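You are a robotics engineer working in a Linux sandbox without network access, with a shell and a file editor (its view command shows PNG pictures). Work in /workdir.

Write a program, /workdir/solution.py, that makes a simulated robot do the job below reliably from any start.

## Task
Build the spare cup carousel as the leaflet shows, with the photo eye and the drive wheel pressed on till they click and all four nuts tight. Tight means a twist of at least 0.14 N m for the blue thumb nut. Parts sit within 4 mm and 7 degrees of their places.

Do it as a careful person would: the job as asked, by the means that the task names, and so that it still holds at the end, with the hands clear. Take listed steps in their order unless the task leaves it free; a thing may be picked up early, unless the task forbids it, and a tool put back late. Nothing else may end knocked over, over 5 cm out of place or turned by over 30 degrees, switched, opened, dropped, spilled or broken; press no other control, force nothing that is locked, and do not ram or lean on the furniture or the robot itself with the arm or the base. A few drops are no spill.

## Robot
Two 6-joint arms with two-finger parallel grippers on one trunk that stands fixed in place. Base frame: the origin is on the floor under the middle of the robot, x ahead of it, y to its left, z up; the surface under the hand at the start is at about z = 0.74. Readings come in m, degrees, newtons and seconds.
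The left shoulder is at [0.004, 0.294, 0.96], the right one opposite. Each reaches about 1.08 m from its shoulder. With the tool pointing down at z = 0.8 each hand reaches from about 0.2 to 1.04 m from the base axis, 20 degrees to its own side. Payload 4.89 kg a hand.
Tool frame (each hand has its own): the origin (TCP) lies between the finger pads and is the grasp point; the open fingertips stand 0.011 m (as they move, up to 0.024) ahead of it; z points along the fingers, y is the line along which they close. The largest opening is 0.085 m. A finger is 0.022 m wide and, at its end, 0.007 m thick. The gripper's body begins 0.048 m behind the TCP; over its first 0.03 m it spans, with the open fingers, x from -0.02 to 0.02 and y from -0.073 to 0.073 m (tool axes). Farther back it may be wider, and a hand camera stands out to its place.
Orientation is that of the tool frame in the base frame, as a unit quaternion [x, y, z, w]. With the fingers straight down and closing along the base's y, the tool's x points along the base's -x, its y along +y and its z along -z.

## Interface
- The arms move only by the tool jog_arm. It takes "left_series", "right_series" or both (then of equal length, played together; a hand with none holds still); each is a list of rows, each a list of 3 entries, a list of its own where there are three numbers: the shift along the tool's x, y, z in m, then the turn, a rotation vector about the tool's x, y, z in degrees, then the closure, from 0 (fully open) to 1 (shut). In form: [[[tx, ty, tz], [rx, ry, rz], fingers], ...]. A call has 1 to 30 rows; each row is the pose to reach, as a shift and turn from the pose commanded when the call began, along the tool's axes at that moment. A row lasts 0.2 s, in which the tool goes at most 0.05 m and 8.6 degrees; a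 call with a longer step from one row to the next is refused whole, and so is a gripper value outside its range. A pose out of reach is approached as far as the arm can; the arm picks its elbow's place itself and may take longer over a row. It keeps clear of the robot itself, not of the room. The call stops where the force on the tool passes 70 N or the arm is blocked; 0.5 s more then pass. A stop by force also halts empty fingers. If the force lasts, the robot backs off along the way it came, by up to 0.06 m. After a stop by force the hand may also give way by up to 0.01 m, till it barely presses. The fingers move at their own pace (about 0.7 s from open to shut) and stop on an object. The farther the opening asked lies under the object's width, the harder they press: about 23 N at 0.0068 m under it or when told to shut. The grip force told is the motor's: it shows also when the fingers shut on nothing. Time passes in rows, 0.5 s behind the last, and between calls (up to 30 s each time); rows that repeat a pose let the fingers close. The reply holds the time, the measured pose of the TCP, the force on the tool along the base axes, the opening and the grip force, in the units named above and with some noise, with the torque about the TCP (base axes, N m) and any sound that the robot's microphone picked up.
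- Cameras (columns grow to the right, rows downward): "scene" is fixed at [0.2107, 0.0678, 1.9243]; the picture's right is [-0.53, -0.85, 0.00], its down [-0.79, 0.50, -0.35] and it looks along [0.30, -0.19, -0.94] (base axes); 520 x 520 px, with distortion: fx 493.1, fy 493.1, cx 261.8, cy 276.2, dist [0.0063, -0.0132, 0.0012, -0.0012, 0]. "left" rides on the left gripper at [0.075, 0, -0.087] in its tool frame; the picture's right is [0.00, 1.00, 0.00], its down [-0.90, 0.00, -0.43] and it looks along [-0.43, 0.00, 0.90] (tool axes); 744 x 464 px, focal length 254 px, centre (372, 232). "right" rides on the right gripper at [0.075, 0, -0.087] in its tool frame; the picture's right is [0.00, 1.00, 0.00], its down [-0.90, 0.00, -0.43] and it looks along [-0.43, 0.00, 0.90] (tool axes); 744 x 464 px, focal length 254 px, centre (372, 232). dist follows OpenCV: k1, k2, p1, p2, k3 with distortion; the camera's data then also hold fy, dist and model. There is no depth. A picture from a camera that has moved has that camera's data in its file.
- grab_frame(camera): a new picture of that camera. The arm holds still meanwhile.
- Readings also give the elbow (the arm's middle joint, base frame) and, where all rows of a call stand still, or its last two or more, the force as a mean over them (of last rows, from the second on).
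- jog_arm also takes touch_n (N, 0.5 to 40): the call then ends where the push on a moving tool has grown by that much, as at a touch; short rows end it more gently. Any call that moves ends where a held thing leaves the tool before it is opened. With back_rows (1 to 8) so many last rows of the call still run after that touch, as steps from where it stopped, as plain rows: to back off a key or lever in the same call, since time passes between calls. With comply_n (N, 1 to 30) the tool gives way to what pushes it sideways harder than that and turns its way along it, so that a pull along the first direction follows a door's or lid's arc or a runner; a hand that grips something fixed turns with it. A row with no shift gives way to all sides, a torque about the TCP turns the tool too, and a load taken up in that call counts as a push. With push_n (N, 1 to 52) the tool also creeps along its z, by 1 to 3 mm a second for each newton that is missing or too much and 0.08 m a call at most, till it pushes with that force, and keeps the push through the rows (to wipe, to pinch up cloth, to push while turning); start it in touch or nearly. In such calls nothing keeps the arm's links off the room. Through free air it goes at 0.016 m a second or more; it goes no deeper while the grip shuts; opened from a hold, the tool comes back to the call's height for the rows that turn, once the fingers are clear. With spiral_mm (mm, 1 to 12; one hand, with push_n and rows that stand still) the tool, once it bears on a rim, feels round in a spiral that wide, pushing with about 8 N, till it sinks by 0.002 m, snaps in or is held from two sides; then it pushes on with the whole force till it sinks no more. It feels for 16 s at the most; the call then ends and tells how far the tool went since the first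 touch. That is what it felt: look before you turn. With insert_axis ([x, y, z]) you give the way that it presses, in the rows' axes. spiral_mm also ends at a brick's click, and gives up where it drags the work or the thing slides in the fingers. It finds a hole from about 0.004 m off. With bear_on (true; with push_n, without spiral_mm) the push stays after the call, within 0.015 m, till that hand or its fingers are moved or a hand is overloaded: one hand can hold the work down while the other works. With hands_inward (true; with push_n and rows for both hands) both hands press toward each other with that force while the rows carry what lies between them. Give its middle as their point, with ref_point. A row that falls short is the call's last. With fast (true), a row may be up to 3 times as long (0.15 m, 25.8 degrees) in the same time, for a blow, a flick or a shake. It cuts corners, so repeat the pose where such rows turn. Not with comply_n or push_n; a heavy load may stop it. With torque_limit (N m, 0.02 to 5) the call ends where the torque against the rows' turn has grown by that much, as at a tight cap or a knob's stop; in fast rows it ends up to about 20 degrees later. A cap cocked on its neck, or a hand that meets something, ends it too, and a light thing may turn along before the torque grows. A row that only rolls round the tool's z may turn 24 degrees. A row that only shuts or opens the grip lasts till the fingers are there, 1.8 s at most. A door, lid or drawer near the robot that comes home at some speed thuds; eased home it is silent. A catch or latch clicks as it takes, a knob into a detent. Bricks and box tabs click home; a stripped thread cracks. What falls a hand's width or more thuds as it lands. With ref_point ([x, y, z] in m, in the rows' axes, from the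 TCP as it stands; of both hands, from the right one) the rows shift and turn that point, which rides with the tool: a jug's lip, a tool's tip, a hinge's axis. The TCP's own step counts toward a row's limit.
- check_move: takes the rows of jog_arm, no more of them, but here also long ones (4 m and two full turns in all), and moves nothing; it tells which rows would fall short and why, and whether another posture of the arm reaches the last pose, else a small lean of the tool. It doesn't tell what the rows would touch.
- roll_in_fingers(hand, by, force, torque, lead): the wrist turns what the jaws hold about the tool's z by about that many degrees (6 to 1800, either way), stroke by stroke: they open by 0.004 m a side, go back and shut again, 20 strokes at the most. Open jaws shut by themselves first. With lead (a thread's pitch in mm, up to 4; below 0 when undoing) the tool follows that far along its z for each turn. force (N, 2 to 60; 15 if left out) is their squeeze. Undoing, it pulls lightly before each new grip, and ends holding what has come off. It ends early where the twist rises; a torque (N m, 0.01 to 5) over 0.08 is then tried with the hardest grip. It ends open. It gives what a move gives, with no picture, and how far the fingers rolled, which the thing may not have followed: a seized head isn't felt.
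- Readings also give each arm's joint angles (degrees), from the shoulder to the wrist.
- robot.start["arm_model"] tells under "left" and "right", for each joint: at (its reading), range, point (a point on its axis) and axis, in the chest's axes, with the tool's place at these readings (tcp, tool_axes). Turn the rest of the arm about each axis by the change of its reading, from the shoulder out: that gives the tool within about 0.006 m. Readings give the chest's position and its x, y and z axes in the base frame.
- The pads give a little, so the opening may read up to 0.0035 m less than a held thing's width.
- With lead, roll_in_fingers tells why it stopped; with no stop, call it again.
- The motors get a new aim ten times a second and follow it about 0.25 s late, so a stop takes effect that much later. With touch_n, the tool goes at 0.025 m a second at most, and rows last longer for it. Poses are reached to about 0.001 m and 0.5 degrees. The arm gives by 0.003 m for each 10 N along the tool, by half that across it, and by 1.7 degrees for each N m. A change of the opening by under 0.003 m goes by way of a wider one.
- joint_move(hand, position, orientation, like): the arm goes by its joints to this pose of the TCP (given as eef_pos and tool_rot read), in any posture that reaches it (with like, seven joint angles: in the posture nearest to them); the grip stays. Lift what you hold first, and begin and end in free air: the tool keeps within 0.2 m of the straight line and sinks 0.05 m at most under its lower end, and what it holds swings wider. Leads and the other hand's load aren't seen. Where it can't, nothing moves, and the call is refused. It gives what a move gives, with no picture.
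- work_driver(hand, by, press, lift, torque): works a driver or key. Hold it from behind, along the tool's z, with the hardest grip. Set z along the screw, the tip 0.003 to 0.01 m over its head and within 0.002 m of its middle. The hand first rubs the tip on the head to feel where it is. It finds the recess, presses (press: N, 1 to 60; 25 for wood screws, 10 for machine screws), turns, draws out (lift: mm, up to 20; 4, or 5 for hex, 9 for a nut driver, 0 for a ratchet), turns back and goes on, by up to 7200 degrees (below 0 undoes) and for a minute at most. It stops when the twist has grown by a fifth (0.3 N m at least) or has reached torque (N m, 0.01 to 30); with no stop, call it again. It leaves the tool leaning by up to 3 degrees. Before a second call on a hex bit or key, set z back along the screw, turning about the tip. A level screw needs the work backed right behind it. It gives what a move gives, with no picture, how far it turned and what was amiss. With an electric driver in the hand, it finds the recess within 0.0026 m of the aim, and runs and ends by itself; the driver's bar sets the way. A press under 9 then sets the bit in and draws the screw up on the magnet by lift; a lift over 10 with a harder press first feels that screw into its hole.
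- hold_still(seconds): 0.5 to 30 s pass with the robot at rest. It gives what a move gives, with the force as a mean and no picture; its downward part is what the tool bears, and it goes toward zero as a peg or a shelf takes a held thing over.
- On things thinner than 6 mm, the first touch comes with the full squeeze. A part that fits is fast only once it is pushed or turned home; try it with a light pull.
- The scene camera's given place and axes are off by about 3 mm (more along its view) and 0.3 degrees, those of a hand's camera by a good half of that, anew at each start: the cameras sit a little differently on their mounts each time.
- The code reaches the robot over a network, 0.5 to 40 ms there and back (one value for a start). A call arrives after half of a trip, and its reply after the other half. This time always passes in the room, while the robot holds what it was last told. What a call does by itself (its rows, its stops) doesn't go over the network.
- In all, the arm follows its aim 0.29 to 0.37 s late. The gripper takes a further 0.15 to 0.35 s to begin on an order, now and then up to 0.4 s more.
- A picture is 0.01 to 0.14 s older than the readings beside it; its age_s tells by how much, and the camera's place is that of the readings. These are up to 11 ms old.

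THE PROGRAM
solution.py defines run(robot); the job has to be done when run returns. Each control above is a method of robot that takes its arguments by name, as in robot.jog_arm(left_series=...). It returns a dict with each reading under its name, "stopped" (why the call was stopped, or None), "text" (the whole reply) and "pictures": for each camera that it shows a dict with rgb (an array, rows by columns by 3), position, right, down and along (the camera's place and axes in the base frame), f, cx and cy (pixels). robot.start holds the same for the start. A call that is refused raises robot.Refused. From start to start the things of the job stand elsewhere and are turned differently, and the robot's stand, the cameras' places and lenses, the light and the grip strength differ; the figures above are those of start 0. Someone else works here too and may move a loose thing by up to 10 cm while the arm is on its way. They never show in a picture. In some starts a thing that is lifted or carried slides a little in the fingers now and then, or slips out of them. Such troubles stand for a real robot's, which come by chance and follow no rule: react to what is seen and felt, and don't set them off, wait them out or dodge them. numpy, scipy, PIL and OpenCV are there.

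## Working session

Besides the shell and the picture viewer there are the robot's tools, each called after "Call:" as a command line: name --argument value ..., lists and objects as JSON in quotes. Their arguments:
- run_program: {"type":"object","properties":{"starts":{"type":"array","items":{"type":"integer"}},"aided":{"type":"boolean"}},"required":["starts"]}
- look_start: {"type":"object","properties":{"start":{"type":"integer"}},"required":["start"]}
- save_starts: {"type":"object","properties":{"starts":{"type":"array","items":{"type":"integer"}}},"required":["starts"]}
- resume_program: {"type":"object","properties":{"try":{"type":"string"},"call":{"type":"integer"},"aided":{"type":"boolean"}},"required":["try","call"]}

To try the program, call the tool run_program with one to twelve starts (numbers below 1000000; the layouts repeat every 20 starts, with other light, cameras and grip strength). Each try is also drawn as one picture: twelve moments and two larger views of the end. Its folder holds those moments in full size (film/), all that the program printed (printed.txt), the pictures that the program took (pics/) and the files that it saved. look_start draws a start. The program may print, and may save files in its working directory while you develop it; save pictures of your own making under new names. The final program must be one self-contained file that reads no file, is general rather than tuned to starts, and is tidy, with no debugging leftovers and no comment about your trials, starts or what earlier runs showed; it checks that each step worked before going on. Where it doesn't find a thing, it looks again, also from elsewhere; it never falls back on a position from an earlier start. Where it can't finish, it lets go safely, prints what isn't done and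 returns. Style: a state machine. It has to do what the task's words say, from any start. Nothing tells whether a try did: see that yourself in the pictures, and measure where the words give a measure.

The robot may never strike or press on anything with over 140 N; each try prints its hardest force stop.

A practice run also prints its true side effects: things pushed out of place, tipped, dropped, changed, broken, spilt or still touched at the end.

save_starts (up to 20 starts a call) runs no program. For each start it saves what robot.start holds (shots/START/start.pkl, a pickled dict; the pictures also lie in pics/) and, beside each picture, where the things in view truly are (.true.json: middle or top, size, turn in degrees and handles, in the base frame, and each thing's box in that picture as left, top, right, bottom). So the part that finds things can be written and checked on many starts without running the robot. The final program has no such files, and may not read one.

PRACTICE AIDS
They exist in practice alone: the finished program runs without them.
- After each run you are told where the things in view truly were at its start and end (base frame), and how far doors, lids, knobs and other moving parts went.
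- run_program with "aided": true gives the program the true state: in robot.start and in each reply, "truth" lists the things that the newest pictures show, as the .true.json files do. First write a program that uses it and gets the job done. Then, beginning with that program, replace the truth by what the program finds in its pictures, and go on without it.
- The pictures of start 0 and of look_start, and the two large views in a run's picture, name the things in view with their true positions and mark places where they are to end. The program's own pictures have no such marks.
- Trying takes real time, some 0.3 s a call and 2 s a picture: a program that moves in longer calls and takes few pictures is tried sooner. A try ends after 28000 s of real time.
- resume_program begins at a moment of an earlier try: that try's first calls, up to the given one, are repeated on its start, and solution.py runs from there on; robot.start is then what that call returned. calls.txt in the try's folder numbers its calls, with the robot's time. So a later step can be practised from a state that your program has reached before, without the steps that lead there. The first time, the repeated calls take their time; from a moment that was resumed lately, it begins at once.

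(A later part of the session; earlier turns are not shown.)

```bash
cd /workdir && cat src/d_parts.py src/e_find.py
```

```text
# ---------------------------------------------------------------- the parts

STUDS = STUD_CIRCLE * heading(45.0 + np.arange(4) * 90.0)


def roller_outline(eye):
    collar = arc([0, 0, 0.0286], 0.0104, 36, "yellow", -1)
    foot, shoulder, *sides = cylinder_outline(eye, 0.012, 0.0005, 0.027, "yellow")
    if np.hypot(eye[0], eye[1]) < 0.2 * eye[2]:
        return [foot, shoulder, collar]
    return [foot, bevelled(only(collar, facing(collar, eye) > 0), -1)] + sides


def bearing_outline(eye):
    return [arc([0, 0, 0.014], 0.0197, 48, "blue", 1), arc([0, 0, 0.014], 0.0137, 36, "blue", -1)]


def eye_outline(eye):
    edges = cylinder_outline(eye, 0.0092, 0.0005, 0.013, "red")
    if eye[2] > 0.0135:
        edges.append(arc([0, 0, 0.0135], 0.004, 20, "red", -1))
    if eye[2] < 0:
        edges.append(arc([0, 0, 0], 0.0056, 20, "red", -1))
    return edges


def wheel_outline(eye):
    return cylinder_outline(eye, 0.0198, 0.001, 0.013, "red") + [arc([0, 0, 0.014], 0.0152, 40, "red", -1)]


def nut_outline(eye):
    radius, height = NUT_COLLAR
    edges = cylinder_outline(eye, 0.0103, height, 0.014, "navy")
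    if eye[2] > 0.014:
        return edges + [arc([0, 0, 0.014], 0.0033, 10, "blue", -1)]
    collar = arc([0, 0, 0], radius, 32, "blue", 1)
    collar = only(collar, facing(collar, eye) > 0)
    if eye[2] > 0:
        return edges + [bevelled(collar, -1)]
    return edges + [collar, arc([0, 0, 0], 0.0033, 10, "blue", -1)]


def motor_outline(eye):
    """The motor's x runs along its length, from the shaft to the label."""
    corners = np.array([[1, -1, 0], [1, 1, 0], [-1, 1, 0], [-1, -1, 0]]) * (*MOTOR_HALF, 0)
    edges = []
    for k in range(4):
        a, b, out = corners[k], corners[(k + 1) % 4], heading(90.0 * k)
        seen = (eye - a) @ out > 0
        z = UP * (0.0005 if seen else MOTOR_H - 0.0005)
        for channel, sign in (("grey", 0), ("teal", 1)):
            edges.append(segment(a + z, b + z, out, 10 + 6 * (k % 2), channel, sign))
    return edges


def deck_circles(eye):
    """The edges of the deck that tell where its middle is.  Its x points to the middle of its rail."""
    rim = arc(UP * DECK_H, DECK_R - 0.0004, 40, "grey", 0, 95, 265)
    rail = arc(UP * DECK_H, RAIL_R[0], 50, "grey", 1, -86, 86)
    boss = arc(UP * BOSS_H, BOSS_R, 30, "grey", 1)
    return [only(rim, facing(rim, eye) < -0.01), only(rail, facing(rail, eye) < -0.01),
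            only(boss, facing(boss, eye) < 0), arc(UP * BOSS_H, BORE_R, 20, "grey", -1)]


def stud_outline(eye):
    top = STUD_H - DECK_H - RING_H
    return cylinder_outline(eye, STUD_R, 0.0, top - 0.0007, "dark", 14) + [arc(UP * top, 0.0023, 12, "grey", 1)]


def deck_marks(eye, nuts=0):
    """The edges that tell how the deck is turned: the rail's posts, the studs and the nuts on them."""
    edges = []
    for k, stud in enumerate(STUDS):
        edges += outline_at(nut_outline if k < nuts else stud_outline, Pose(stud + UP * (DECK_H + RING_H)), eye)
    for angle in (-90.0, -30.0, 30.0, 90.0):
        for side in (-1, 1):
            out = heading(angle + side * 90.0)
            inner, outer = (r * heading(angle) + POST_HALF_T * out for r in RAIL_R)
            if angle * side < 90:
                edges.append(segment(inner + UP * POST_H, outer + UP * POST_H, out, 5, "grey", 1))
                continue
            seen = (eye - inner) @ out > 0
            corner = outer if seen == ((eye - inner) @ heading(angle) < 0) else inner
            level = UP * (DECK_H if seen else POST_H)
            edges += [segment(inner + level, outer + level, out, 8, "dark", 1),
                      segment(corner + UP * DECK_H, corner + UP * POST_H, out, 8, "dark", 1)]
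    return edges


def deck_outline(eye, nuts=0):
    return deck_circles(eye) + deck_marks(eye, nuts)


def ring_outline(eye):
    outer = arc(UP * RING_H, RING_R[1], 60, "pale", 1)
    inner = arc(UP * RING_H, RING_R[0], 36, "pale", -1)
    holes = [arc(stud + UP * RING_H, 0.0035, 12, "grey", -1) for stud in STUDS]
    return [only(outer, facing(outer, eye) < 0), only(inner, facing(inner, eye) > 0)] + holes


def pane_top(eye):
    """A pane's origin is under its middle, and its x points out of its convex side."""
    return [arc([-PANE_R, 0, PANE_H], PANE_R + side * PANE_HALF_T, 36, "pale", side,
                1 - PANE_HALF_ARC, PANE_HALF_ARC - 1) for side in (-1, 1)]


def pane_ends(eye):
    """An end shows as a pale upright strip, or else as the end of the pale top."""
    edges = []
    for end in (-1, 1):
        radial, out = heading(end * PANE_HALF_ARC), heading(end * (PANE_HALF_ARC + 90))
        middle = PANE_R * (radial - heading(0.0))
        inner, outer = middle - PANE_HALF_T * radial, middle + PANE_HALF_T * radial
        facing_eye, count = (eye - middle) @ out, int(np.clip(apart(eye, middle) / 0.004, 2, 14))
        if facing_eye > 0:
            edges += [segment(corner + UP * 0.02, corner + UP * PANE_H, corner - middle, count, "pale", 1)
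                      for corner in (inner, outer)]
        else:
            corner = outer if (eye - middle) @ radial > 0 else inner
            edges.append(segment(corner + UP * 0.02, corner + UP * PANE_H, out, count, "grey", 0))
        if facing_eye < 0.04:
            edges.append(segment(inner + UP * PANE_H, outer + UP * PANE_H, out, 8, "pale", 1))
    return edges


def pane_outline(eye):
    return pane_top(eye) + pane_ends(eye)


def pane_foot(eye):
    """The foot shows through the pane as a pale band, on the side toward the eye."""
    ends = np.sign(eye[1]) * np.array([-3.0, PANE_HALF_ARC - 1])
    return [arc([-PANE_R, 0, 0], PANE_R + side * PANE_HALF_T, 30, "grey", side, *ends) for side in (-1, 1)]


def whole_pane(eye):
    return pane_outline(eye) + pane_foot(eye)


def columns(points, radius, top):
    """Upright cylinders as rows of x, y, z of the top, radius."""
    points = np.atleast_2d(points)
    return np.column_stack([points[:, :2], np.full(len(points), top), np.full(len(points), radius)])


def moved(shape, pose):
    return np.column_stack([pose @ shape[:, :3], shape[:, 3:]])


def round_shape(radius, top):
    return columns(np.zeros(3), radius, top)


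PANE_LINE = PANE_R * (heading(np.linspace(-1, 1, 21) * (PANE_HALF_ARC - 0.8)) - heading(0.0))


@dataclass(eq=False)
class Kind:
    """A sort of part.

    gap is how high over its foot the fingertips end when they hold it, and period the turn after
    which it looks the same (0 if it is round).  It is held at hold_at, with one of the tool's yaws.
    A part with a length can be held by its ends too.
    """
    name: str
    count: int
    outline: callable
    shape: np.ndarray
    width: float
    gap: float
    colour: str = None
    period: float = 0.0
    yaws: tuple = (0.0,)
    hold_at: tuple = (0.0, 0.0)
    length: float = 0.0

    @property
    def height(self):
        return float(self.shape[:, 2].max())

    @property
    def radius(self):
        return float((np.hypot(self.shape[:, 0], self.shape[:, 1]) + self.shape[:, 3]).max())

    @property
    def hover(self):
        """How far above its grip the hand looks at the part."""
        return self.height - self.gap + (0.02 if self.colour or self is PANE else 0.045)

    def span(self, grip):
        """The part's width between the fingers; grip is the tool's pose in the part's frame."""
        return self.length if self.length and abs(grip.R[0, 1]) > 0.7 else self.width

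    def opening(self, grip):
        """How far the fingers open to take the part or to leave it."""
        return self.span(grip) + (0.012 if self is PANE else 0.018)

    def grip(self, yaw, tilt):
        """The pose of the tool that holds the part, in the part's frame.

        Tilts from 45 on are for a part that lies on its side at one end of its way at least.
        """
        inset = 0.015 if self is PANE else 0.005
        cos, sin = np.abs(heading(tilt)[:2])
        along, across = inset * cos + 0.011 * sin, inset * sin + 0.011 * cos
        if abs(tilt) < 45:
            point = at_height(self.hold_at, self.gap + along)
        else:
            height = np.interp(abs(tilt), [45, 135], [along + 0.001, self.height - along - 0.001])
            point = UP * height - heading(yaw) * np.sign(tilt) * max(across + 0.001 - self.width / 2, 0)
        pad = tool_pose(point, yaw, tilt)
        return pad.shifted((inset - tip_reach(self.span(pad))) * pad.R[:, 2])

    def resting(self, point, yaw, lean=0.0):
        """The part's pose when it rests at the point: upright, on its side (lean 90) or upside down (180)."""
        axes = turn("z", yaw) @ turn("y", lean)
        return Pose(point + (UP * (self.width if lean == 90 else self.height) - axes[:, 2] * self.height) / 2, axes)

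    def turns(self, pose):
        """The poses in which the part looks the same as in this one."""
        return [Pose(pose.p, pose.R @ turn("z", yaw)) for yaw in np.arange(0.0, 360.0, self.period or 15.0)]


ROLLER = Kind("ball roller", 6, roller_outline, round_shape(0.012, 0.040), 0.024, 0.018, "yellow")
BEARING = Kind("bearing", 1, bearing_outline, round_shape(0.0235, 0.014), 0.047, 0.0025, "blue")
EYE = Kind("photo eye", 1, eye_outline, round_shape(0.0093, 0.0135), 0.0185, 0.0025, "red")
WHEEL = Kind("drive wheel", 1, wheel_outline, round_shape(0.020, 0.014), 0.040, 0.0025, "red")
NUT = Kind("thumb nut", 4, nut_outline, round_shape(0.0108, 0.014), 0.021, 0.003, "blue")
MOTOR = Kind("gear motor", 1, motor_outline, np.vstack([
    columns(box_corners((-0.012, 0, 0.012), (0,), (0,)), 0.018, MOTOR_H),
    columns(box_corners((-0.025, 0.025), (-0.013, 0.013), (0,)), 0.006, MOTOR_H),
    columns([SHAFT_AT, 0, 0], 0.003, SHAFT_H)]),
    0.036, 0.0115, "teal", 360.0, (0.0, 180.0, 90.0, -90.0), length=2 * MOTOR_HALF[0])
DECK = Kind("deck", 1, deck_outline, np.vstack([
    round_shape(DECK_R, DECK_H), round_shape(BOSS_R, BOSS_H), columns(STUDS, 0.003, STUD_H),
    columns(PANE_R * heading(np.linspace(-90, 90, 46)), 0.007, RAIL_H)]),
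    0.044, DECK_H + 0.002, period=360.0, yaws=(90.0, -90.0))
RING = Kind("hub ring", 1, ring_outline, round_shape(RING_R[1], RING_H), 0.039, 0.003,
            period=90.0, yaws=(90.0, -90.0), hold_at=(0.0392, 0.0))
PANE = Kind("drum pane", 3, pane_outline, columns(PANE_LINE, 0.0035, PANE_H), 0.004, PANE_H - 0.034,
            period=360.0, yaws=(90.0, -90.0))
SMALL_KINDS = (ROLLER, BEARING, EYE, MOTOR, WHEEL, NUT)
LARGE_KINDS = (DECK, RING, PANE)


@dataclass(eq=False)
class Thing:
    """A part where it was last seen, how large a pixel was there and what share of its outline showed."""
    kind: Kind
    pose: Pose
    blur: float = 0.0
    share: float = 0.0

    @property
    def lean(self):
        """0 if it stands, 90 if it lies and 180 if it is upside down."""
        return 90.0 * round(self.pose.lean / 90)

    @property
    def middle(self):
        return self.pose @ (UP * self.kind.height / 2)

    def columns(self):
        if self.lean == 0:
            return moved(self.kind.shape, self.pose)
        radius = self.kind.radius
        return columns(self.middle, np.hypot(radius, self.kind.height / 2), self.middle[2] + radius)

    def bodies(self):
        """Its underside, as rows of x, y, z, round radius and flat radius."""
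        if self.pose.lean < 10:
            return np.insert(moved(self.kind.shape * [1, 1, 0, 1], self.pose), 3, 0.0, axis=1)
        return np.array([[*self.middle, np.hypot(self.kind.radius, self.kind.height / 2), 0.0]])

    def corners(self, margin):
        """Points whose hull covers it."""
        shape = self.kind.shape
        rims = shape[:, None, :3] + (shape[:, None, 3:] + margin) * heading(np.arange(0.0, 360.0, 20.0))
        rims = rims.reshape(-1, 3)
        return self.pose @ np.vstack([rims + UP * margin, rims * [1, 1, 0] - UP * margin])


# ---------------------------------------------------------------- finding things

def bench_gains(view, base, known):
    """Gains that give the bench its proper colour and brightness."""
    xs, ys = (np.arange(low + 0.02, high - 0.02, 0.006) for low, high in BENCH_SPAN)
    grid = np.stack(np.broadcast_arrays(xs[:, None], ys[None, :], BENCH_Z), -1)
    colours, seen = view.lookup(view.raw, base @ grid)
    colours = colours[seen & (np.hypot(grid[..., 0], grid[..., 1]) > PLATE_R)].astype(float)
    colours = colours[(colours[:, 1] > 70) & (colours[:, 1] < 250)]
    if known is None:
        greenness = colours[:, 1] / (colours[:, 0] + colours[:, 2] + 1)
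        low, high = np.percentile(greenness, [55, 85])
        return BENCH_COLOUR / np.median(colours[(greenness >= low) & (greenness <= high)], 0)
    shares = unit(colours * known)
    bench = colours[np.linalg.norm(shares - unit(BENCH_COLOUR), axis=1) < 0.03]
    return BENCH_COLOUR / np.median(bench, 0) if len(bench) > 400 else known


def colour_masks(view):
    smooth = cv2.GaussianBlur(view.rgb, (0, 0), 0.7)
    hue, saturation, value = cv2.split(cv2.cvtColor(smooth / 255, cv2.COLOR_RGB2HSV))
    chroma = saturation * value * 255
    masks = {"yellow": (hue > 34) & (hue < 72) & (saturation > 0.40) & (chroma > 20),
             "red": ((hue < 30) | (hue > 335)) & (saturation > 0.25) & (chroma > 28),
             "blue": (hue > 195) & (hue < 250) & (saturation > 0.27) & (chroma > 20),
             "teal": (hue > 135) & (hue < 180) & (saturation > 0.2) & (chroma > 14)}
    return {name: mask & view.free for name, mask in masks.items()}


def blobs(mask):
    """The hulls of the mask's patches."""
    closed = cv2.morphologyEx(mask.astype(np.uint8), cv2.MORPH_CLOSE, np.ones((3, 3)))
    contours = cv2.findContours(closed, cv2.RETR_EXTERNAL, cv2.CHAIN_APPROX_SIMPLE)[0]
    return [cv2.convexHull(contour)[:, 0] for contour in contours if cv2.contourArea(contour) > 16]


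def footprint(view, hull, z):
    """The middle, the short and long side, and the long side's heading of a patch at height z."""
    points = view.ground(hull, z)[:, :2].astype(np.float32)
    middle, sides, angle = cv2.minAreaRect(points * 1000)
    return at_height(np.array(middle) / 1000, z), min(sides) / 1000, max(sides) / 1000, \
        angle + 90 * (sides[1] > sides[0])


def motor_end(view, pose):
    """The motor's pose turned so that the shaft is at its proper end; None if that can't be told."""
    def greyness(x):
        patch = box_corners(x + np.linspace(-0.003, 0.003, 5), np.linspace(-0.005, 0.005, 7), (MOTOR_H + 0.001,))
        colours = view.lookup(view.rgb, pose @ patch)[0]
        return float(np.mean((colours[:, 0] + 5) / (colours[:, 1] + 5)))

    lead = greyness(SHAFT_AT + 0.002) - greyness(-SHAFT_AT - 0.002) + greyness(0.025) - greyness(-0.025)
    if abs(lead) < 0.03:
        return None
    return Pose.flat(pose.p, pose.yaw + 180 * (lead < 0))


def ball_shows(view, pose):
    """How much it glitters where a roller with this pose has its ball."""
    patch = box_corners((0.0,), np.linspace(-0.006, 0.006, 9), np.linspace(0.031, 0.037, 5))
    return view.lookup(view.channel("grey"), pose @ patch)[0].std()


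def fit_small(view, kind, guess):
    """A small part near the guess, or None."""
    shifts = box_corners(*[np.arange(-2, 3) * 2.5 * view.pixel_size(guess.p)] * 2, (0.0,))
    guess = view.likeliest(kind.outline, [guess.shifted(shift) for shift in shifts])
    turnable = kind.period > 0 or 45 < guess.lean < 135
    pose, share = fit_flat([view], kind.outline, guess, turnable, reaches=(5, 2.5, 1.5), least=5)
    if kind is MOTOR and share > 0.45:
        pose = motor_end(view, pose)
    return Thing(kind, pose, view.pixel_size(pose.p), share) if pose and share > 0.45 else None


def fit_tumbled(view, kind, foot):
    """A small part that may lie on its side or upside down near this point of the surface, or None."""
    body = {ROLLER: 0.014, NUT: 0.009}.get(kind, kind.height / 2)
    lying = [kind.resting(foot + (kind.height / 2 - body) * heading(yaw), yaw, 90.0) for yaw in np.arange(0.0, 360, 15)]
    lying.sort(key=lambda pose: -view.support(kind.outline, pose))
    things = [thing for thing in (fit_small(view, kind, guess) for guess in [Pose(foot)] + lying[:4]) if thing]
    thing = max(things, key=lambda thing: thing.share + 0.1 * (thing.lean == 0), default=None)
    if not thing or kind is WHEEL or (kind is ROLLER and not thing.lean):
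        return thing
    flipped = thing.pose @ Pose(UP * (2 * body if thing.lean else kind.height), turn("y", 180.0))
    ends = [end for end in (thing, fit_small(view, kind, flipped)) if end]
    if kind is ROLLER:
        return max(ends, key=lambda end: ball_shows(view, end.pose))
    return max(ends, key=lambda end: view.support(kind.outline, end.pose) + 2.0 * (end.lean == 0))


def spot_small(view, masks, floor_seen, upset):
    """The small parts in a picture.  floor_seen tells the height that one rests at; the upset kinds may have fallen."""
    found = []
    for kind in SMALL_KINDS:
        middle = {ROLLER: 0.014, BEARING: 0.014, MOTOR: 0.010}.get(kind, 0.007)
        size = 0.039 if kind is BEARING else kind.width
        tumbles = kind in upset and kind in (ROLLER, EYE, NUT)
        for hull in blobs(masks[kind.colour]):
            floor = floor_seen(view, (hull.min(0) + hull.max(0)) / 2, middle)
            if floor is None:
                continue
            centre, short, long, angle = footprint(view, hull, floor + middle)
            slant = apart(centre, view.camera.p) / (view.camera.p[2] - centre[2])
            slack = 0.02 * slant * (kind is MOTOR) + 0.008 * tumbles
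            least = 0.3 * size if kind is ROLLER else 0.75 * size - 0.005 * tumbles
            if (slant > 1.6 or not least < short < 1.3 * size + slack
                    or not 0.75 * size < long < 2.5 * kind.radius + slant * kind.height + 0.012 * tumbles):
                continue
            foot = at_height(centre, floor)
            found.append(fit_tumbled(view, kind, foot) if tumbles
                         else fit_small(view, kind, Pose.flat(foot, angle * (kind is MOTOR))))
    return [thing for thing in found if thing]


def neutral_image(view):
    """1 where the picture is grey or white, 0 where it is as green as the bench."""
    red, green, blue = cv2.split(cv2.GaussianBlur(view.rgb, (0, 0), 1.0))
    return np.clip(1.2 - 12 * (np.abs(green - (red + blue) / 2) + 0.5 * np.abs(red - blue)) / (green + 20), 0, 1)


def best_disc(view, base, image, z, bands, step):
    """Where round bands (inner radius, outer radius, weight) of an image add up best."""
    xs = np.arange(base.p[0] - 0.4, base.p[0] + 0.6, step)
    ys = np.arange(base.p[1] - 0.8, base.p[1] + 0.8, step)
    laid, seen = view.from_above(image, xs, ys, z)
    half = int(max(outer for _, outer, _ in bands) / step) + 1
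    radii = np.hypot(*np.mgrid[-half:half + 1, -half:half + 1]) * step
    score = np.zeros_like(laid)
    for inner, outer, weight in bands:
        kernel = ((radii >= inner) & (radii < outer)).astype(np.float32)
        kernel /= kernel.sum()
        cover = cv2.filter2D(seen.astype(np.float32), -1, kernel)
        mean = cv2.filter2D(laid * seen, -1, kernel) / np.maximum(cover, 1e-3)
        score += np.where(cover > 0.5, weight * mean, -9)
    i, j = np.unravel_index(score.argmax(), score.shape)
    return np.array([xs[i], ys[j], z]), float(score[i, j])


def darkest_turn(view, centre, points, period, step):
    """The turn about the centre that lays the points on the darkest pixels."""
    yaws = np.arange(0.0, period, step)
    grey, seen = view.lookup(view.channel("grey"), centre + np.stack([points @ turn("z", a).T for a in yaws]))
    grey = np.where(seen, grey - np.mean(grey[seen]), 0.0)
    return float(yaws[grey.sum(1).argmin()])


def fit_ring(view, centre):
    spots = (STUDS[:, None] + 0.0015 * heading(np.arange(6) * 60.0)).reshape(-1, 3) + UP * RING_H
    pose, _ = fit_flat([view], lambda eye: ring_outline(eye)[:2], Pose.flat(centre), reaches=(6, 3), least=5)
    guess = Pose.flat(pose.p, darkest_turn(view, pose.p, spots, 90.0, 1.0))
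    pose, share = fit_flat([view], ring_outline, guess, True, reaches=(3, 2, 1.5), least=4)
    return Thing(RING, pose, view.pixel_size(pose.p), share) if share > 0.5 else None


def spot_ring(view, base):
    bright = np.clip((view.channel("grey") - 70) / 30, 0, 1)
    bands = ((0, 0.016, -0.6), (0.028, 0.054, 1.0), (0.066, 0.075, -0.6))
    centre, score = best_disc(view, base, neutral_image(view) * bright, BENCH_Z + RING_H, bands, 0.002)
    return fit_ring(view, at_height(centre, BENCH_Z)) if score > 0.3 else None


def fit_deck(view, guess, sweep, nuts=0):
    """The deck near the guess and turned from it by sweep at the most, or None."""
    pose, _ = fit_flat([view], deck_circles, guess, reaches=(8, 4, 2), least=6)
    pose = view.likeliest(partial(deck_marks, nuts=nuts),
                          [Pose.flat(pose.p, guess.yaw + yaw) for yaw in np.arange(-sweep, sweep, 0.5)])
    pose, share = fit_flat([view], partial(deck_outline, nuts=nuts), pose, True, reaches=(2.5, 1.5), least=6)
    return Thing(DECK, pose, view.pixel_size(pose.p), share) if share > 0.4 else None


def fit_loose_deck(view, centre):
    """The deck near the centre, its turn told by its dark rail, or None."""
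    rail = np.vstack([r * heading(np.linspace(-90, 90, 181)) for r in (0.124, 0.128)]) + UP * (DECK_H + 0.012)
    guess = Pose.flat(centre, darkest_turn(view, centre, rail, 360.0, 1.0))
    centre = fit_flat([view], deck_circles, guess, reaches=(8, 4, 2), least=6)[0].p
    return fit_deck(view, Pose.flat(centre, darkest_turn(view, centre, rail, 360.0, 1.0)), 3.0)


def spot_deck(view, base):
    grey = view.channel("grey")
    image = neutral_image(view) * np.clip((grey - 45) / 25, 0, 1) * np.clip((190 - grey) / 25, 0, 1)
    plate = base @ (PLATE_R * heading(np.arange(0.0, 360, 10)) + UP * PLATE_Z)
    image = image * ~view.hull_mask(view.project(plate))
    bands = ((0.03, 0.105, 1.0), (0.105, 0.134, 0.3), (0.142, 0.16, -0.8))
    centre, score = best_disc(view, base, image.astype(np.float32), BENCH_Z + DECK_H, bands, 0.004)
    if score < 0.6:
        return None
    return fit_loose_deck(view, at_height(centre, BENCH_Z))


def pane_axis(pose):
    return pose @ [-PANE_R, 0.0, 0.0]


def slid(pose, sweep):
    """The poses of a pane that is slid along its arc, by sweep at the most."""
    axis = Pose(np.array([-PANE_R, 0.0, 0.0]))
    return [pose @ axis @ Pose.flat([0, 0, 0], angle) @ axis.inverse() for angle in np.arange(-sweep, sweep, 0.4)]


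def fit_pane(view, guess, sweep, least):
    """Lays an arc on a pane's top edge and slides it along till the ends fit too."""
    pose, _ = fit_flat([view], pane_top, guess, reaches=(5, 3, 2), least=5)
    pose = view.likeliest(pane_outline, slid(pose, sweep))
    pose, share = fit_flat([view], pane_outline, pose, True, reaches=(2, 1.5), least=5)
    return Thing(PANE, pose, view.pixel_size(pose.p + UP * PANE_H), share) if share > least else None


def spot_panes(view, base, blank):
    """The panes that stand on the bench, by their pale top edges; the blank pixels are left out."""
    step, yaws = 0.0015, np.arange(0.0, 360.0, 6.0)
    xs, ys = (centre + np.arange(low, high, step) for centre, (low, high) in zip(base.p, BENCH_SPAN))
    pale, seen = view.from_above(view.channel("pale") * ~blank, xs, ys, RACK_Z + PANE_H)
    ridges = cv2.morphologyEx(pale, cv2.MORPH_TOPHAT, cv2.getStructuringElement(cv2.MORPH_ELLIPSE, (5, 5)))
    ridges = np.clip(ridges / 20, 0, 1) * seen
    half = int(0.065 / step)
    scores = []
    for yaw in yaws:
        kernel = np.zeros((2 * half + 1, 2 * half + 1), np.float32)
        for across, weight in ((0.0, 1.0), (-0.006, -0.5), (0.006, -0.5)):
            cells = np.round((PANE_LINE + [across, 0, 0]) @ turn("z", yaw).T / step).astype(int) + half
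            kernel[cells[:, 0], cells[:, 1]] = weight / len(cells)
        scores.append(cv2.filter2D(ridges, -1, kernel, borderType=cv2.BORDER_CONSTANT))
    best, turned = np.max(scores, 0), np.argmax(scores, 0)
    found = []
    for _ in range(4 * PANE.count):
        i, j = np.unravel_index(best.argmax(), best.shape)
        if best[i, j] < 0.45:
            break
        best[np.hypot((xs - xs[i])[:, None], (ys - ys[j])[None, :]) < 0.025] = 0
        pane = fit_pane(view, Pose.flat([xs[i], ys[j], RACK_Z], yaws[turned[i, j]]), 20.0, 0.6)
        if pane and all(apart(pane_axis(pane.pose), pane_axis(other.pose)) > 0.015 for other in found):
            found.append(pane)
    return found


def spot_leaflet(views, base):
    """The leaflet's pose (the middle of its lower edge, x behind it, z up along it) and its score."""
    slope = np.array([np.sin(np.radians(LEAFLET_LEAN)), 0, np.cos(np.radians(LEAFLET_LEAN))])
    across = np.linspace(-1, 1, 15)[:, None] * [0, LEAFLET_HALF_W - 0.006, 0]
    sides = np.array([[0, -1, 0], [0, 1, 0]])[:, None]
    rising = np.linspace(0.01, 0.12, 6)[:, None] * slope
    paper = np.vstack([across + 0.005 * slope, *(rising + sides * (LEAFLET_HALF_W - 0.005))])
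    bench = np.vstack([across - [0.008, 0, 0], *(rising + sides * (LEAFLET_HALF_W + 0.012))])
    origins = base @ box_corners(np.arange(0.16, 0.36, 0.004), np.arange(-0.25, 0.25, 0.006), (BENCH_Z,))
    images = [(np.clip((view.channel("pale") - 120) / 50, 0, 1), neutral_image(view)) for view in views]
    best = (None, 0.0)
    for yaw in base.yaw + np.arange(-18.0, 18.1, 3.0):
        score = 0.0
        for view, pair in zip(views, images):
            on, off = (view.lookup(image, origins[:, None] + points @ turn("z", yaw).T)
                       for image, points in zip(pair, (paper, bench)))
            score = score + ((on[0] - off[0]) * on[1] * off[1]).mean(1)
        if score.max() > best[1]:
            best = (Pose(origins[score.argmax()], turn("z", yaw) @ turn("y", LEAFLET_LEAN)), float(score.max()))
    return best


def refit(view, thing):
    """A large part near where it was last seen, or None."""
    if thing.kind is PANE:
        return fit_pane(view, thing.pose, 3.0, 0.3)
    if thing.kind is DECK:
        return fit_loose_deck(view, thing.pose.p)
    return fit_ring(view, thing.pose.p)


def fit_held(view, load):
    """A held part's pose in the tool's frame, and the share of its outline that fits.

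    The height of a small part in the fingers doesn't show well, so it is taken to be as it was gripped.
    """
    kind, held, pad = load.kind, view.tool @ load.pose, view.tool @ [0.0, 0.0, 0.015]
    outline, reaches = kind.outline, (6, 3, 1.5)

    def pose_of(values):
        swing = Rotation.from_rotvec(view.tool.R @ values[3:], degrees=True).as_matrix()
        return Pose(pad + values[:3] + swing @ (held.p - pad), swing @ held.R)

    if kind is DECK:
        held = (fit_deck(view, held, 12.0) or Thing(kind, held)).pose
    if kind is PANE:
        outline, reaches = whole_pane, (2.5, 2, 1.5)
        held = view.likeliest(pane_top, [held.shifted(held.R[:, 0] * x) for x in np.arange(-0.002, 0.002, 0.0004)])
        held = view.likeliest(pane_outline, slid(held, 3.0))
        swings = box_corners(np.arange(-2.0, 2.1, 0.25), np.arange(-3.0, 3.1, 0.5), (0.0,))
        held = view.likeliest(outline, [pose_of(np.array([0, 0, 0, *swing])) for swing in swings])
    turnable = 2.0 if kind.period else 0.02
    spread = [0.003, 0.003, 0.00003, 0.02, 0.02, turnable] if kind.colour else [0.003, 0.003, 0.002, 2.0, 3.0, turnable]
    fit = fit_outline([view], outline, pose_of, np.zeros(6), spread, reaches, least=5)
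    return view.tool.inverse() @ pose_of(fit.values), fit.share
```

```bash
cd /workdir && cat src/c_base.py src/f_bench.py src/h_plan.py
```

```text
# ---------------------------------------------------------------- the base plate

SOCKETS = SOCKET_CIRCLE * heading(np.arange(6) * 60.0)


def base_outline(eye):
    """The base's own frame has its origin on the floor under the spindle."""
    edges = [arc(socket + UP * SOCKET_Z, SOCKET_R, 28, "grey", 1) for socket in SOCKETS]
    rim = arc(UP * PLATE_Z, PLATE_R, 90, "grey", -1)
    return edges + [only(rim, facing(rim, eye) < -0.01)]


def spot_base(views):
    """Looks for the six bright sockets on a dark plate; gives the best pose and its score."""
    step = 0.002
    xs, ys = np.arange(0.15, 1.15, step), np.arange(-0.6, 0.7, step)
    radii = np.hypot(*np.mgrid[-13:14, -13:14]) * step
    ring = (np.abs(radii - 0.0142) < 0.002).astype(np.float32)
    around = ((radii < 0.009) | ((radii > 0.020) & (radii < 0.025))).astype(np.float32)
    evidence = np.zeros((len(xs), len(ys)), np.float32)
    for view in views:
        grey, seen = view.from_above(view.channel("grey"), xs, ys, SOCKET_Z)
        bright, dark = (cv2.filter2D(grey, -1, kernel / kernel.sum()) for kernel in (ring, around))
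        whole = cv2.erode(seen.astype(np.uint8), np.ones((15, 15))) > 0
        evidence = np.maximum(evidence, np.clip((bright - dark) / (bright + 20), 0, 0.35) * whole)
    evidence = cv2.dilate(evidence, np.ones((2, 2)))
    best = (None, 0.0)
    for yaw in np.arange(-20.0, 20.1, 1.0):
        shifts = np.round(SOCKETS @ turn("z", yaw).T / step).astype(int)
        score = sum(np.roll(evidence, (-i, -j), (0, 1)) for i, j, _ in shifts) / (6 * 0.35)
        i, j = np.unravel_index(score.argmax(), score.shape)
        if score[i, j] > best[1]:
            best = (Pose.flat([xs[i], ys[j], 0.0], yaw), float(score[i, j]))
    return best


def fit_mount(views, base):
    """Fits a hand camera's mount and the base's pose to pictures taken from several sides."""
    def pose_of(values):
        return Pose.flat(base.p + values[:3], base.yaw + values[3])

    def adjust(values):
        for view in views:
            view.set_mount(values[4:])

    spread = [0.02, 0.02, 0.0005, 5] + [0.004] * 3 + [0.006] * 3 + [0.002]
    fit = fit_outline(views, base_outline, pose_of, np.zeros(11), spread, (7, 4, 2.5, 1.5, 1.5), 15, adjust)
    return fit.values[4:], pose_of(fit.values), fit.share



# ---------------------------------------------------------------- the bench

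FIXTURES = np.vstack([
    round_shape(PLATE_R, PLATE_Z), columns(SOCKETS, SOCKET_R, SOCKET_Z),
    columns(box_corners((-0.012, 0.012), FRAME_AT[1] + np.array([-0.024, 0, 0.024]), (0,)), 0.013, FRAME_Z),
    round_shape(0.014, SHOULDER_Z), round_shape(0.0097, SPINDLE_Z), round_shape(0.0045, PIN_Z),
    round_shape(5.0, BENCH_Z), columns(box_corners((0,), (-5.66, 5.66), (0,)), 5.0, BENCH_Z + 0.08)])
RACK_SLOT = np.vstack([columns(PANE_LINE[::2], 0.02, 0.0), columns(PANE_LINE[3:-3], 0.008, RACK_WALL_Z - RACK_Z)])


class Bench:
    """What is known of the bench and of the parts on it."""

    def __init__(self, base, leaflet):
        self.base = base
        self.leaflet = leaflet
        self.rack = np.zeros((0, 4))
        self.loose = []
        self.fitted = []
        self.upset = set()

    @property
    def deck(self):
        """The deck, once it is fitted."""
        return next((thing for thing in self.fitted if thing.kind is DECK), None)

    def all_of(self, kind):
        return [thing for thing in self.loose if thing.kind is kind]

    def count_fitted(self, kind):
        return sum(thing.kind is kind for thing in self.fitted)

    def missing(self):
        """The kinds of which a part is neither fitted nor on the map."""
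        return [kind for kind in SMALL_KINDS + LARGE_KINDS
                if len(self.all_of(kind)) + self.count_fitted(kind) < kind.count]

    def obstacles(self, without=None):
        things = [thing.columns() for thing in self.loose + self.fitted if thing is not without]
        return np.vstack([moved(FIXTURES, self.base), self.rack] + things)

    def clearance(self, bodies, obstacles):
        """The least distance of bodies (x, y, z, round radius, flat radius) from the obstacles."""
        level = np.linalg.norm(bodies[:, None, :2] - obstacles[:, :2], axis=2) - obstacles[:, 3] - bodies[:, 4:]
        above = bodies[:, 2:3] - obstacles[:, 2]
        gaps = np.hypot(np.maximum(level, 0), np.maximum(above, 0)) + np.minimum(np.maximum(level, above), 0)
        behind, across, along = (self.leaflet.inverse() @ bodies[:, :3]).T
        outside = np.maximum([-behind, np.abs(across) - LEAFLET_HALF_W, along - LEAFLET_LENGTH], 0)
        leaflet = np.linalg.norm(outside, axis=0) - bodies[:, 4] - 0.008
        return float((np.minimum(gaps.min(1), leaflet) - bodies[:, 3]).min())

    def lift_needed(self, bodies, obstacles, beside, beneath):
        """How far the bodies must be raised to keep these distances from what is beside and beneath them."""
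        radii = bodies[:, 3:4]
        level = np.hypot(bodies[:, :1] - obstacles[:, 0], bodies[:, 1:2] - obstacles[:, 1])
        level = np.maximum(level - obstacles[:, 3] - bodies[:, 4:] - beside, 0)
        lifts = obstacles[:, 2] + beneath + np.sqrt(np.maximum(radii ** 2 - level ** 2, 0)) - bodies[:, 2:3]
        behind, across, along = (self.leaflet.inverse() @ bodies[:, :3]).T
        reach = bodies[:, 3] + bodies[:, 4] + beside + 0.006
        over_leaflet = np.minimum((behind + reach) / -self.leaflet.R[2, 0],
                                  (LEAFLET_LENGTH + reach - along) / self.leaflet.R[2, 2])
        return float(max(lifts[level <= radii].max(),
                         over_leaflet[np.abs(across) < LEAFLET_HALF_W + reach].max(initial=-np.inf)))

    def inset(self, point):
        """How far a point lies within the edges of the bench."""
        local = self.base.inverse() @ point
        return min(min(value - low, high - value) for value, (low, high) in zip(local, BENCH_SPAN))

    def floor_seen(self, view, pixel, height):
        """The height of the surface under a thing whose point so high over its foot shows at the pixel."""
        discs = [(thing.pose.p + UP * top, radius) for kind, top, radius in
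                 ((RING, RING_H, RING_R[1]), (DECK, DECK_H, DECK_R))
                 for thing in self.loose + self.fitted if thing.kind is kind]
        for centre, radius in discs + [(self.base.p + UP * PLATE_Z, PLATE_R)]:
            if apart(view.ground(pixel, centre[2] + height), centre) < radius:
                return centre[2]
        point = view.ground(pixel, BENCH_Z + height)
        near, far = self.leaflet.inverse() @ np.array([view.camera.p, point])
        if near[0] < 0 < far[0] and abs(np.interp(0, [near[0], far[0]], [near[1], far[1]])) < LEAFLET_HALF_W:
            return None
        return BENCH_Z if self.inset(point) > 0 else None

    def spot_large(self, view, kind):
        if kind is PANE:
            sheet = box_corners((0,), (-LEAFLET_HALF_W - 0.01, LEAFLET_HALF_W + 0.01), (-0.01, LEAFLET_LENGTH + 0.01))
            blanks = [self.leaflet @ sheet] + [thing.corners(0.01) for thing in self.fitted]
            return spot_panes(view, self.base, view.hull_mask(*map(view.project, blanks)))
        thing = spot_deck(view, self.base) if kind is DECK else spot_ring(view, self.base)
        return [thing] if thing else []

    def note(self, view, held=None, large=()):
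        """Takes in the loose parts that a picture shows, all small ones and the large ones asked for."""
        masks = colour_masks(view)
        for thing in self.fitted + [held]:
            if thing and thing.kind.colour:
                masks[thing.kind.colour] &= ~view.hull_mask(view.project(thing.corners(0.003)))
        sightings = spot_small(view, masks, self.floor_seen, self.upset)
        for kind in large:
            sightings += self.spot_large(view, kind)
        seen = [self.merge(thing) for thing in sightings if self.count_fitted(thing.kind) < thing.kind.count]
        for kind in {thing.kind for thing in seen}:
            fresh = [thing for thing in seen if thing.kind is kind]
            unseen = [thing for thing in self.all_of(kind) if thing not in seen]
            unseen.sort(key=lambda old: (not view.lookup(view.free, old.pose.p)[1],
                                         min(apart(old.pose.p, new.pose.p) for new in fresh)))
            known = len(self.all_of(kind)) + self.count_fitted(kind) + (held is not None and held.kind is kind)
            for thing in unseen[:max(known - kind.count, 0)]:
                self.loose.remove(thing)
        return seen

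    def merge(self, sighting):
        """Puts a sighting on the map and gives the map's entry for it."""
        kind = sighting.kind
        for thing in self.all_of(kind):
            distance = apart(thing.middle, sighting.middle)
            if distance < 0.018 or kind.count == 1:
                better = sighting.share > thing.share if kind is PANE else sighting.blur < 1.3 * thing.blur
                if better or (distance > 8 * sighting.blur and kind is not PANE):
                    thing.pose, thing.blur, thing.share = sighting.pose, sighting.blur, sighting.share
                return thing
        self.loose.append(sighting)
        return sighting

    def note_rack(self):
        """Puts the rack on the map, by the panes that stand in it."""
        panes = [pane for pane in self.all_of(PANE) if pane.pose.p[2] < RACK_WALL_Z]
        if len(panes) * len(RACK_SLOT) > len(self.rack):
            self.rack = np.vstack([moved(RACK_SLOT, pane.pose) for pane in panes])

    def turn_deck(self, pose):
        """Gives the fitted deck this pose, and moves what it carries along with it."""
        deck = self.deck
        change = pose @ deck.pose.inverse()
        for thing in self.loose + self.fitted:
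            if thing.pose.p[2] > deck.pose.p[2] + DECK_H / 2 and thing.kind is not EYE:
                thing.pose = change @ thing.pose
        deck.pose = pose

    def free_spots(self, thing):
        """Spots on the bench with room for a thing and the hand, those near the base first."""
        margin = thing.kind.radius + 0.03
        xs, ys = (np.arange(low + margin, high - margin, 0.03) for low, high in BENCH_SPAN)
        obstacles = self.obstacles(without=thing)
        obstacles = obstacles[obstacles[:, 2] > BENCH_Z + 0.003]
        spots = [spot for spot in self.base @ box_corners(xs, ys, (BENCH_Z,))
                 if self.clearance(np.array([[*spot, 0.0, margin], [*(spot + UP * 0.12), 0.0, 0.1]]), obstacles) > 0]
        return sorted(spots, key=lambda spot: apart(spot, self.base.p) + apart(spot, thing.pose.p))


# ---------------------------------------------------------------- choosing a grip

TILTS = (0.0, 12.0, -12.0, 24.0, -24.0, 36.0, -36.0)

# An arm takes a part from the pose source to the pose target; grip is the tool's pose on the part.
Move = namedtuple("Move", "cost arm grip source target")


def grip_cost(bench, obstacles, arm, kind, pose, grip):
    """How awkward a grip on a part that has this pose is; infinite if it can't be taken."""
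    tool = pose @ grip
    if abs(tool.R[2, 1]) > 0.05 or tool.R[2, 2] > -0.69:
        return np.inf
    if not (arm.reaches(tool) and arm.reaches(tool.raised(kind.hover))):
        return np.inf
    bodies = arm.bodies(tool, kind.opening(grip))
    tall = obstacles[obstacles[:, 2] > (bodies[:, 2] - bodies[:, 3]).min() - 0.0005]
    room = bench.clearance(bodies, tall) if len(tall) else 0.05
    if room < 0.001:
        return np.inf
    spare, roll, _ = arm.linkage.solve(tool)
    return 0.008 / min(room, 0.03) + (roll / 200) ** 2 + 0.5 * (spare < 0.015)


def best_turn(bench, obstacles, arm, kind, pose, grip):
    """The least cost of gripping a part that has this pose, and the like pose that it goes with."""
    return min(((grip_cost(bench, obstacles, arm, kind, turned, grip), turned) for turned in kind.turns(pose)),
               key=lambda option: option[0])


def plan_move(bench, arms, thing, target, tilts=TILTS):
    """The best way for one of the arms to take a thing to the target; None if there is none."""
    kind, obstacles = thing.kind, bench.obstacles(without=thing)
    leans = thing.lean, Thing(kind, target).lean
    best = Move(np.inf, None, None, None, None)
    for tilt in tilts if leans[0] == leans[1] else (0.0,):
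        for order, arm in enumerate(arms):
            for yaw in kind.yaws:
                for slant in {np.mean(leans), -np.mean(leans)}:
                    grip = kind.grip(yaw, slant + tilt)
                    cost = abs(tilt) / 10 + 0.7 * order + 3.0 * (kind.span(grip) > kind.width)
                    if cost < best.cost:
                        pick_cost, source = best_turn(bench, obstacles, arm, kind, thing.pose, grip)
                        cost += pick_cost
                    if cost < best.cost:
                        place_cost, turned = best_turn(bench, obstacles, arm, kind, target, grip)
                        cost += place_cost
                    if cost < best.cost:
                        best = Move(cost, arm, grip, source, turned)
    return best if best.arm else None
```

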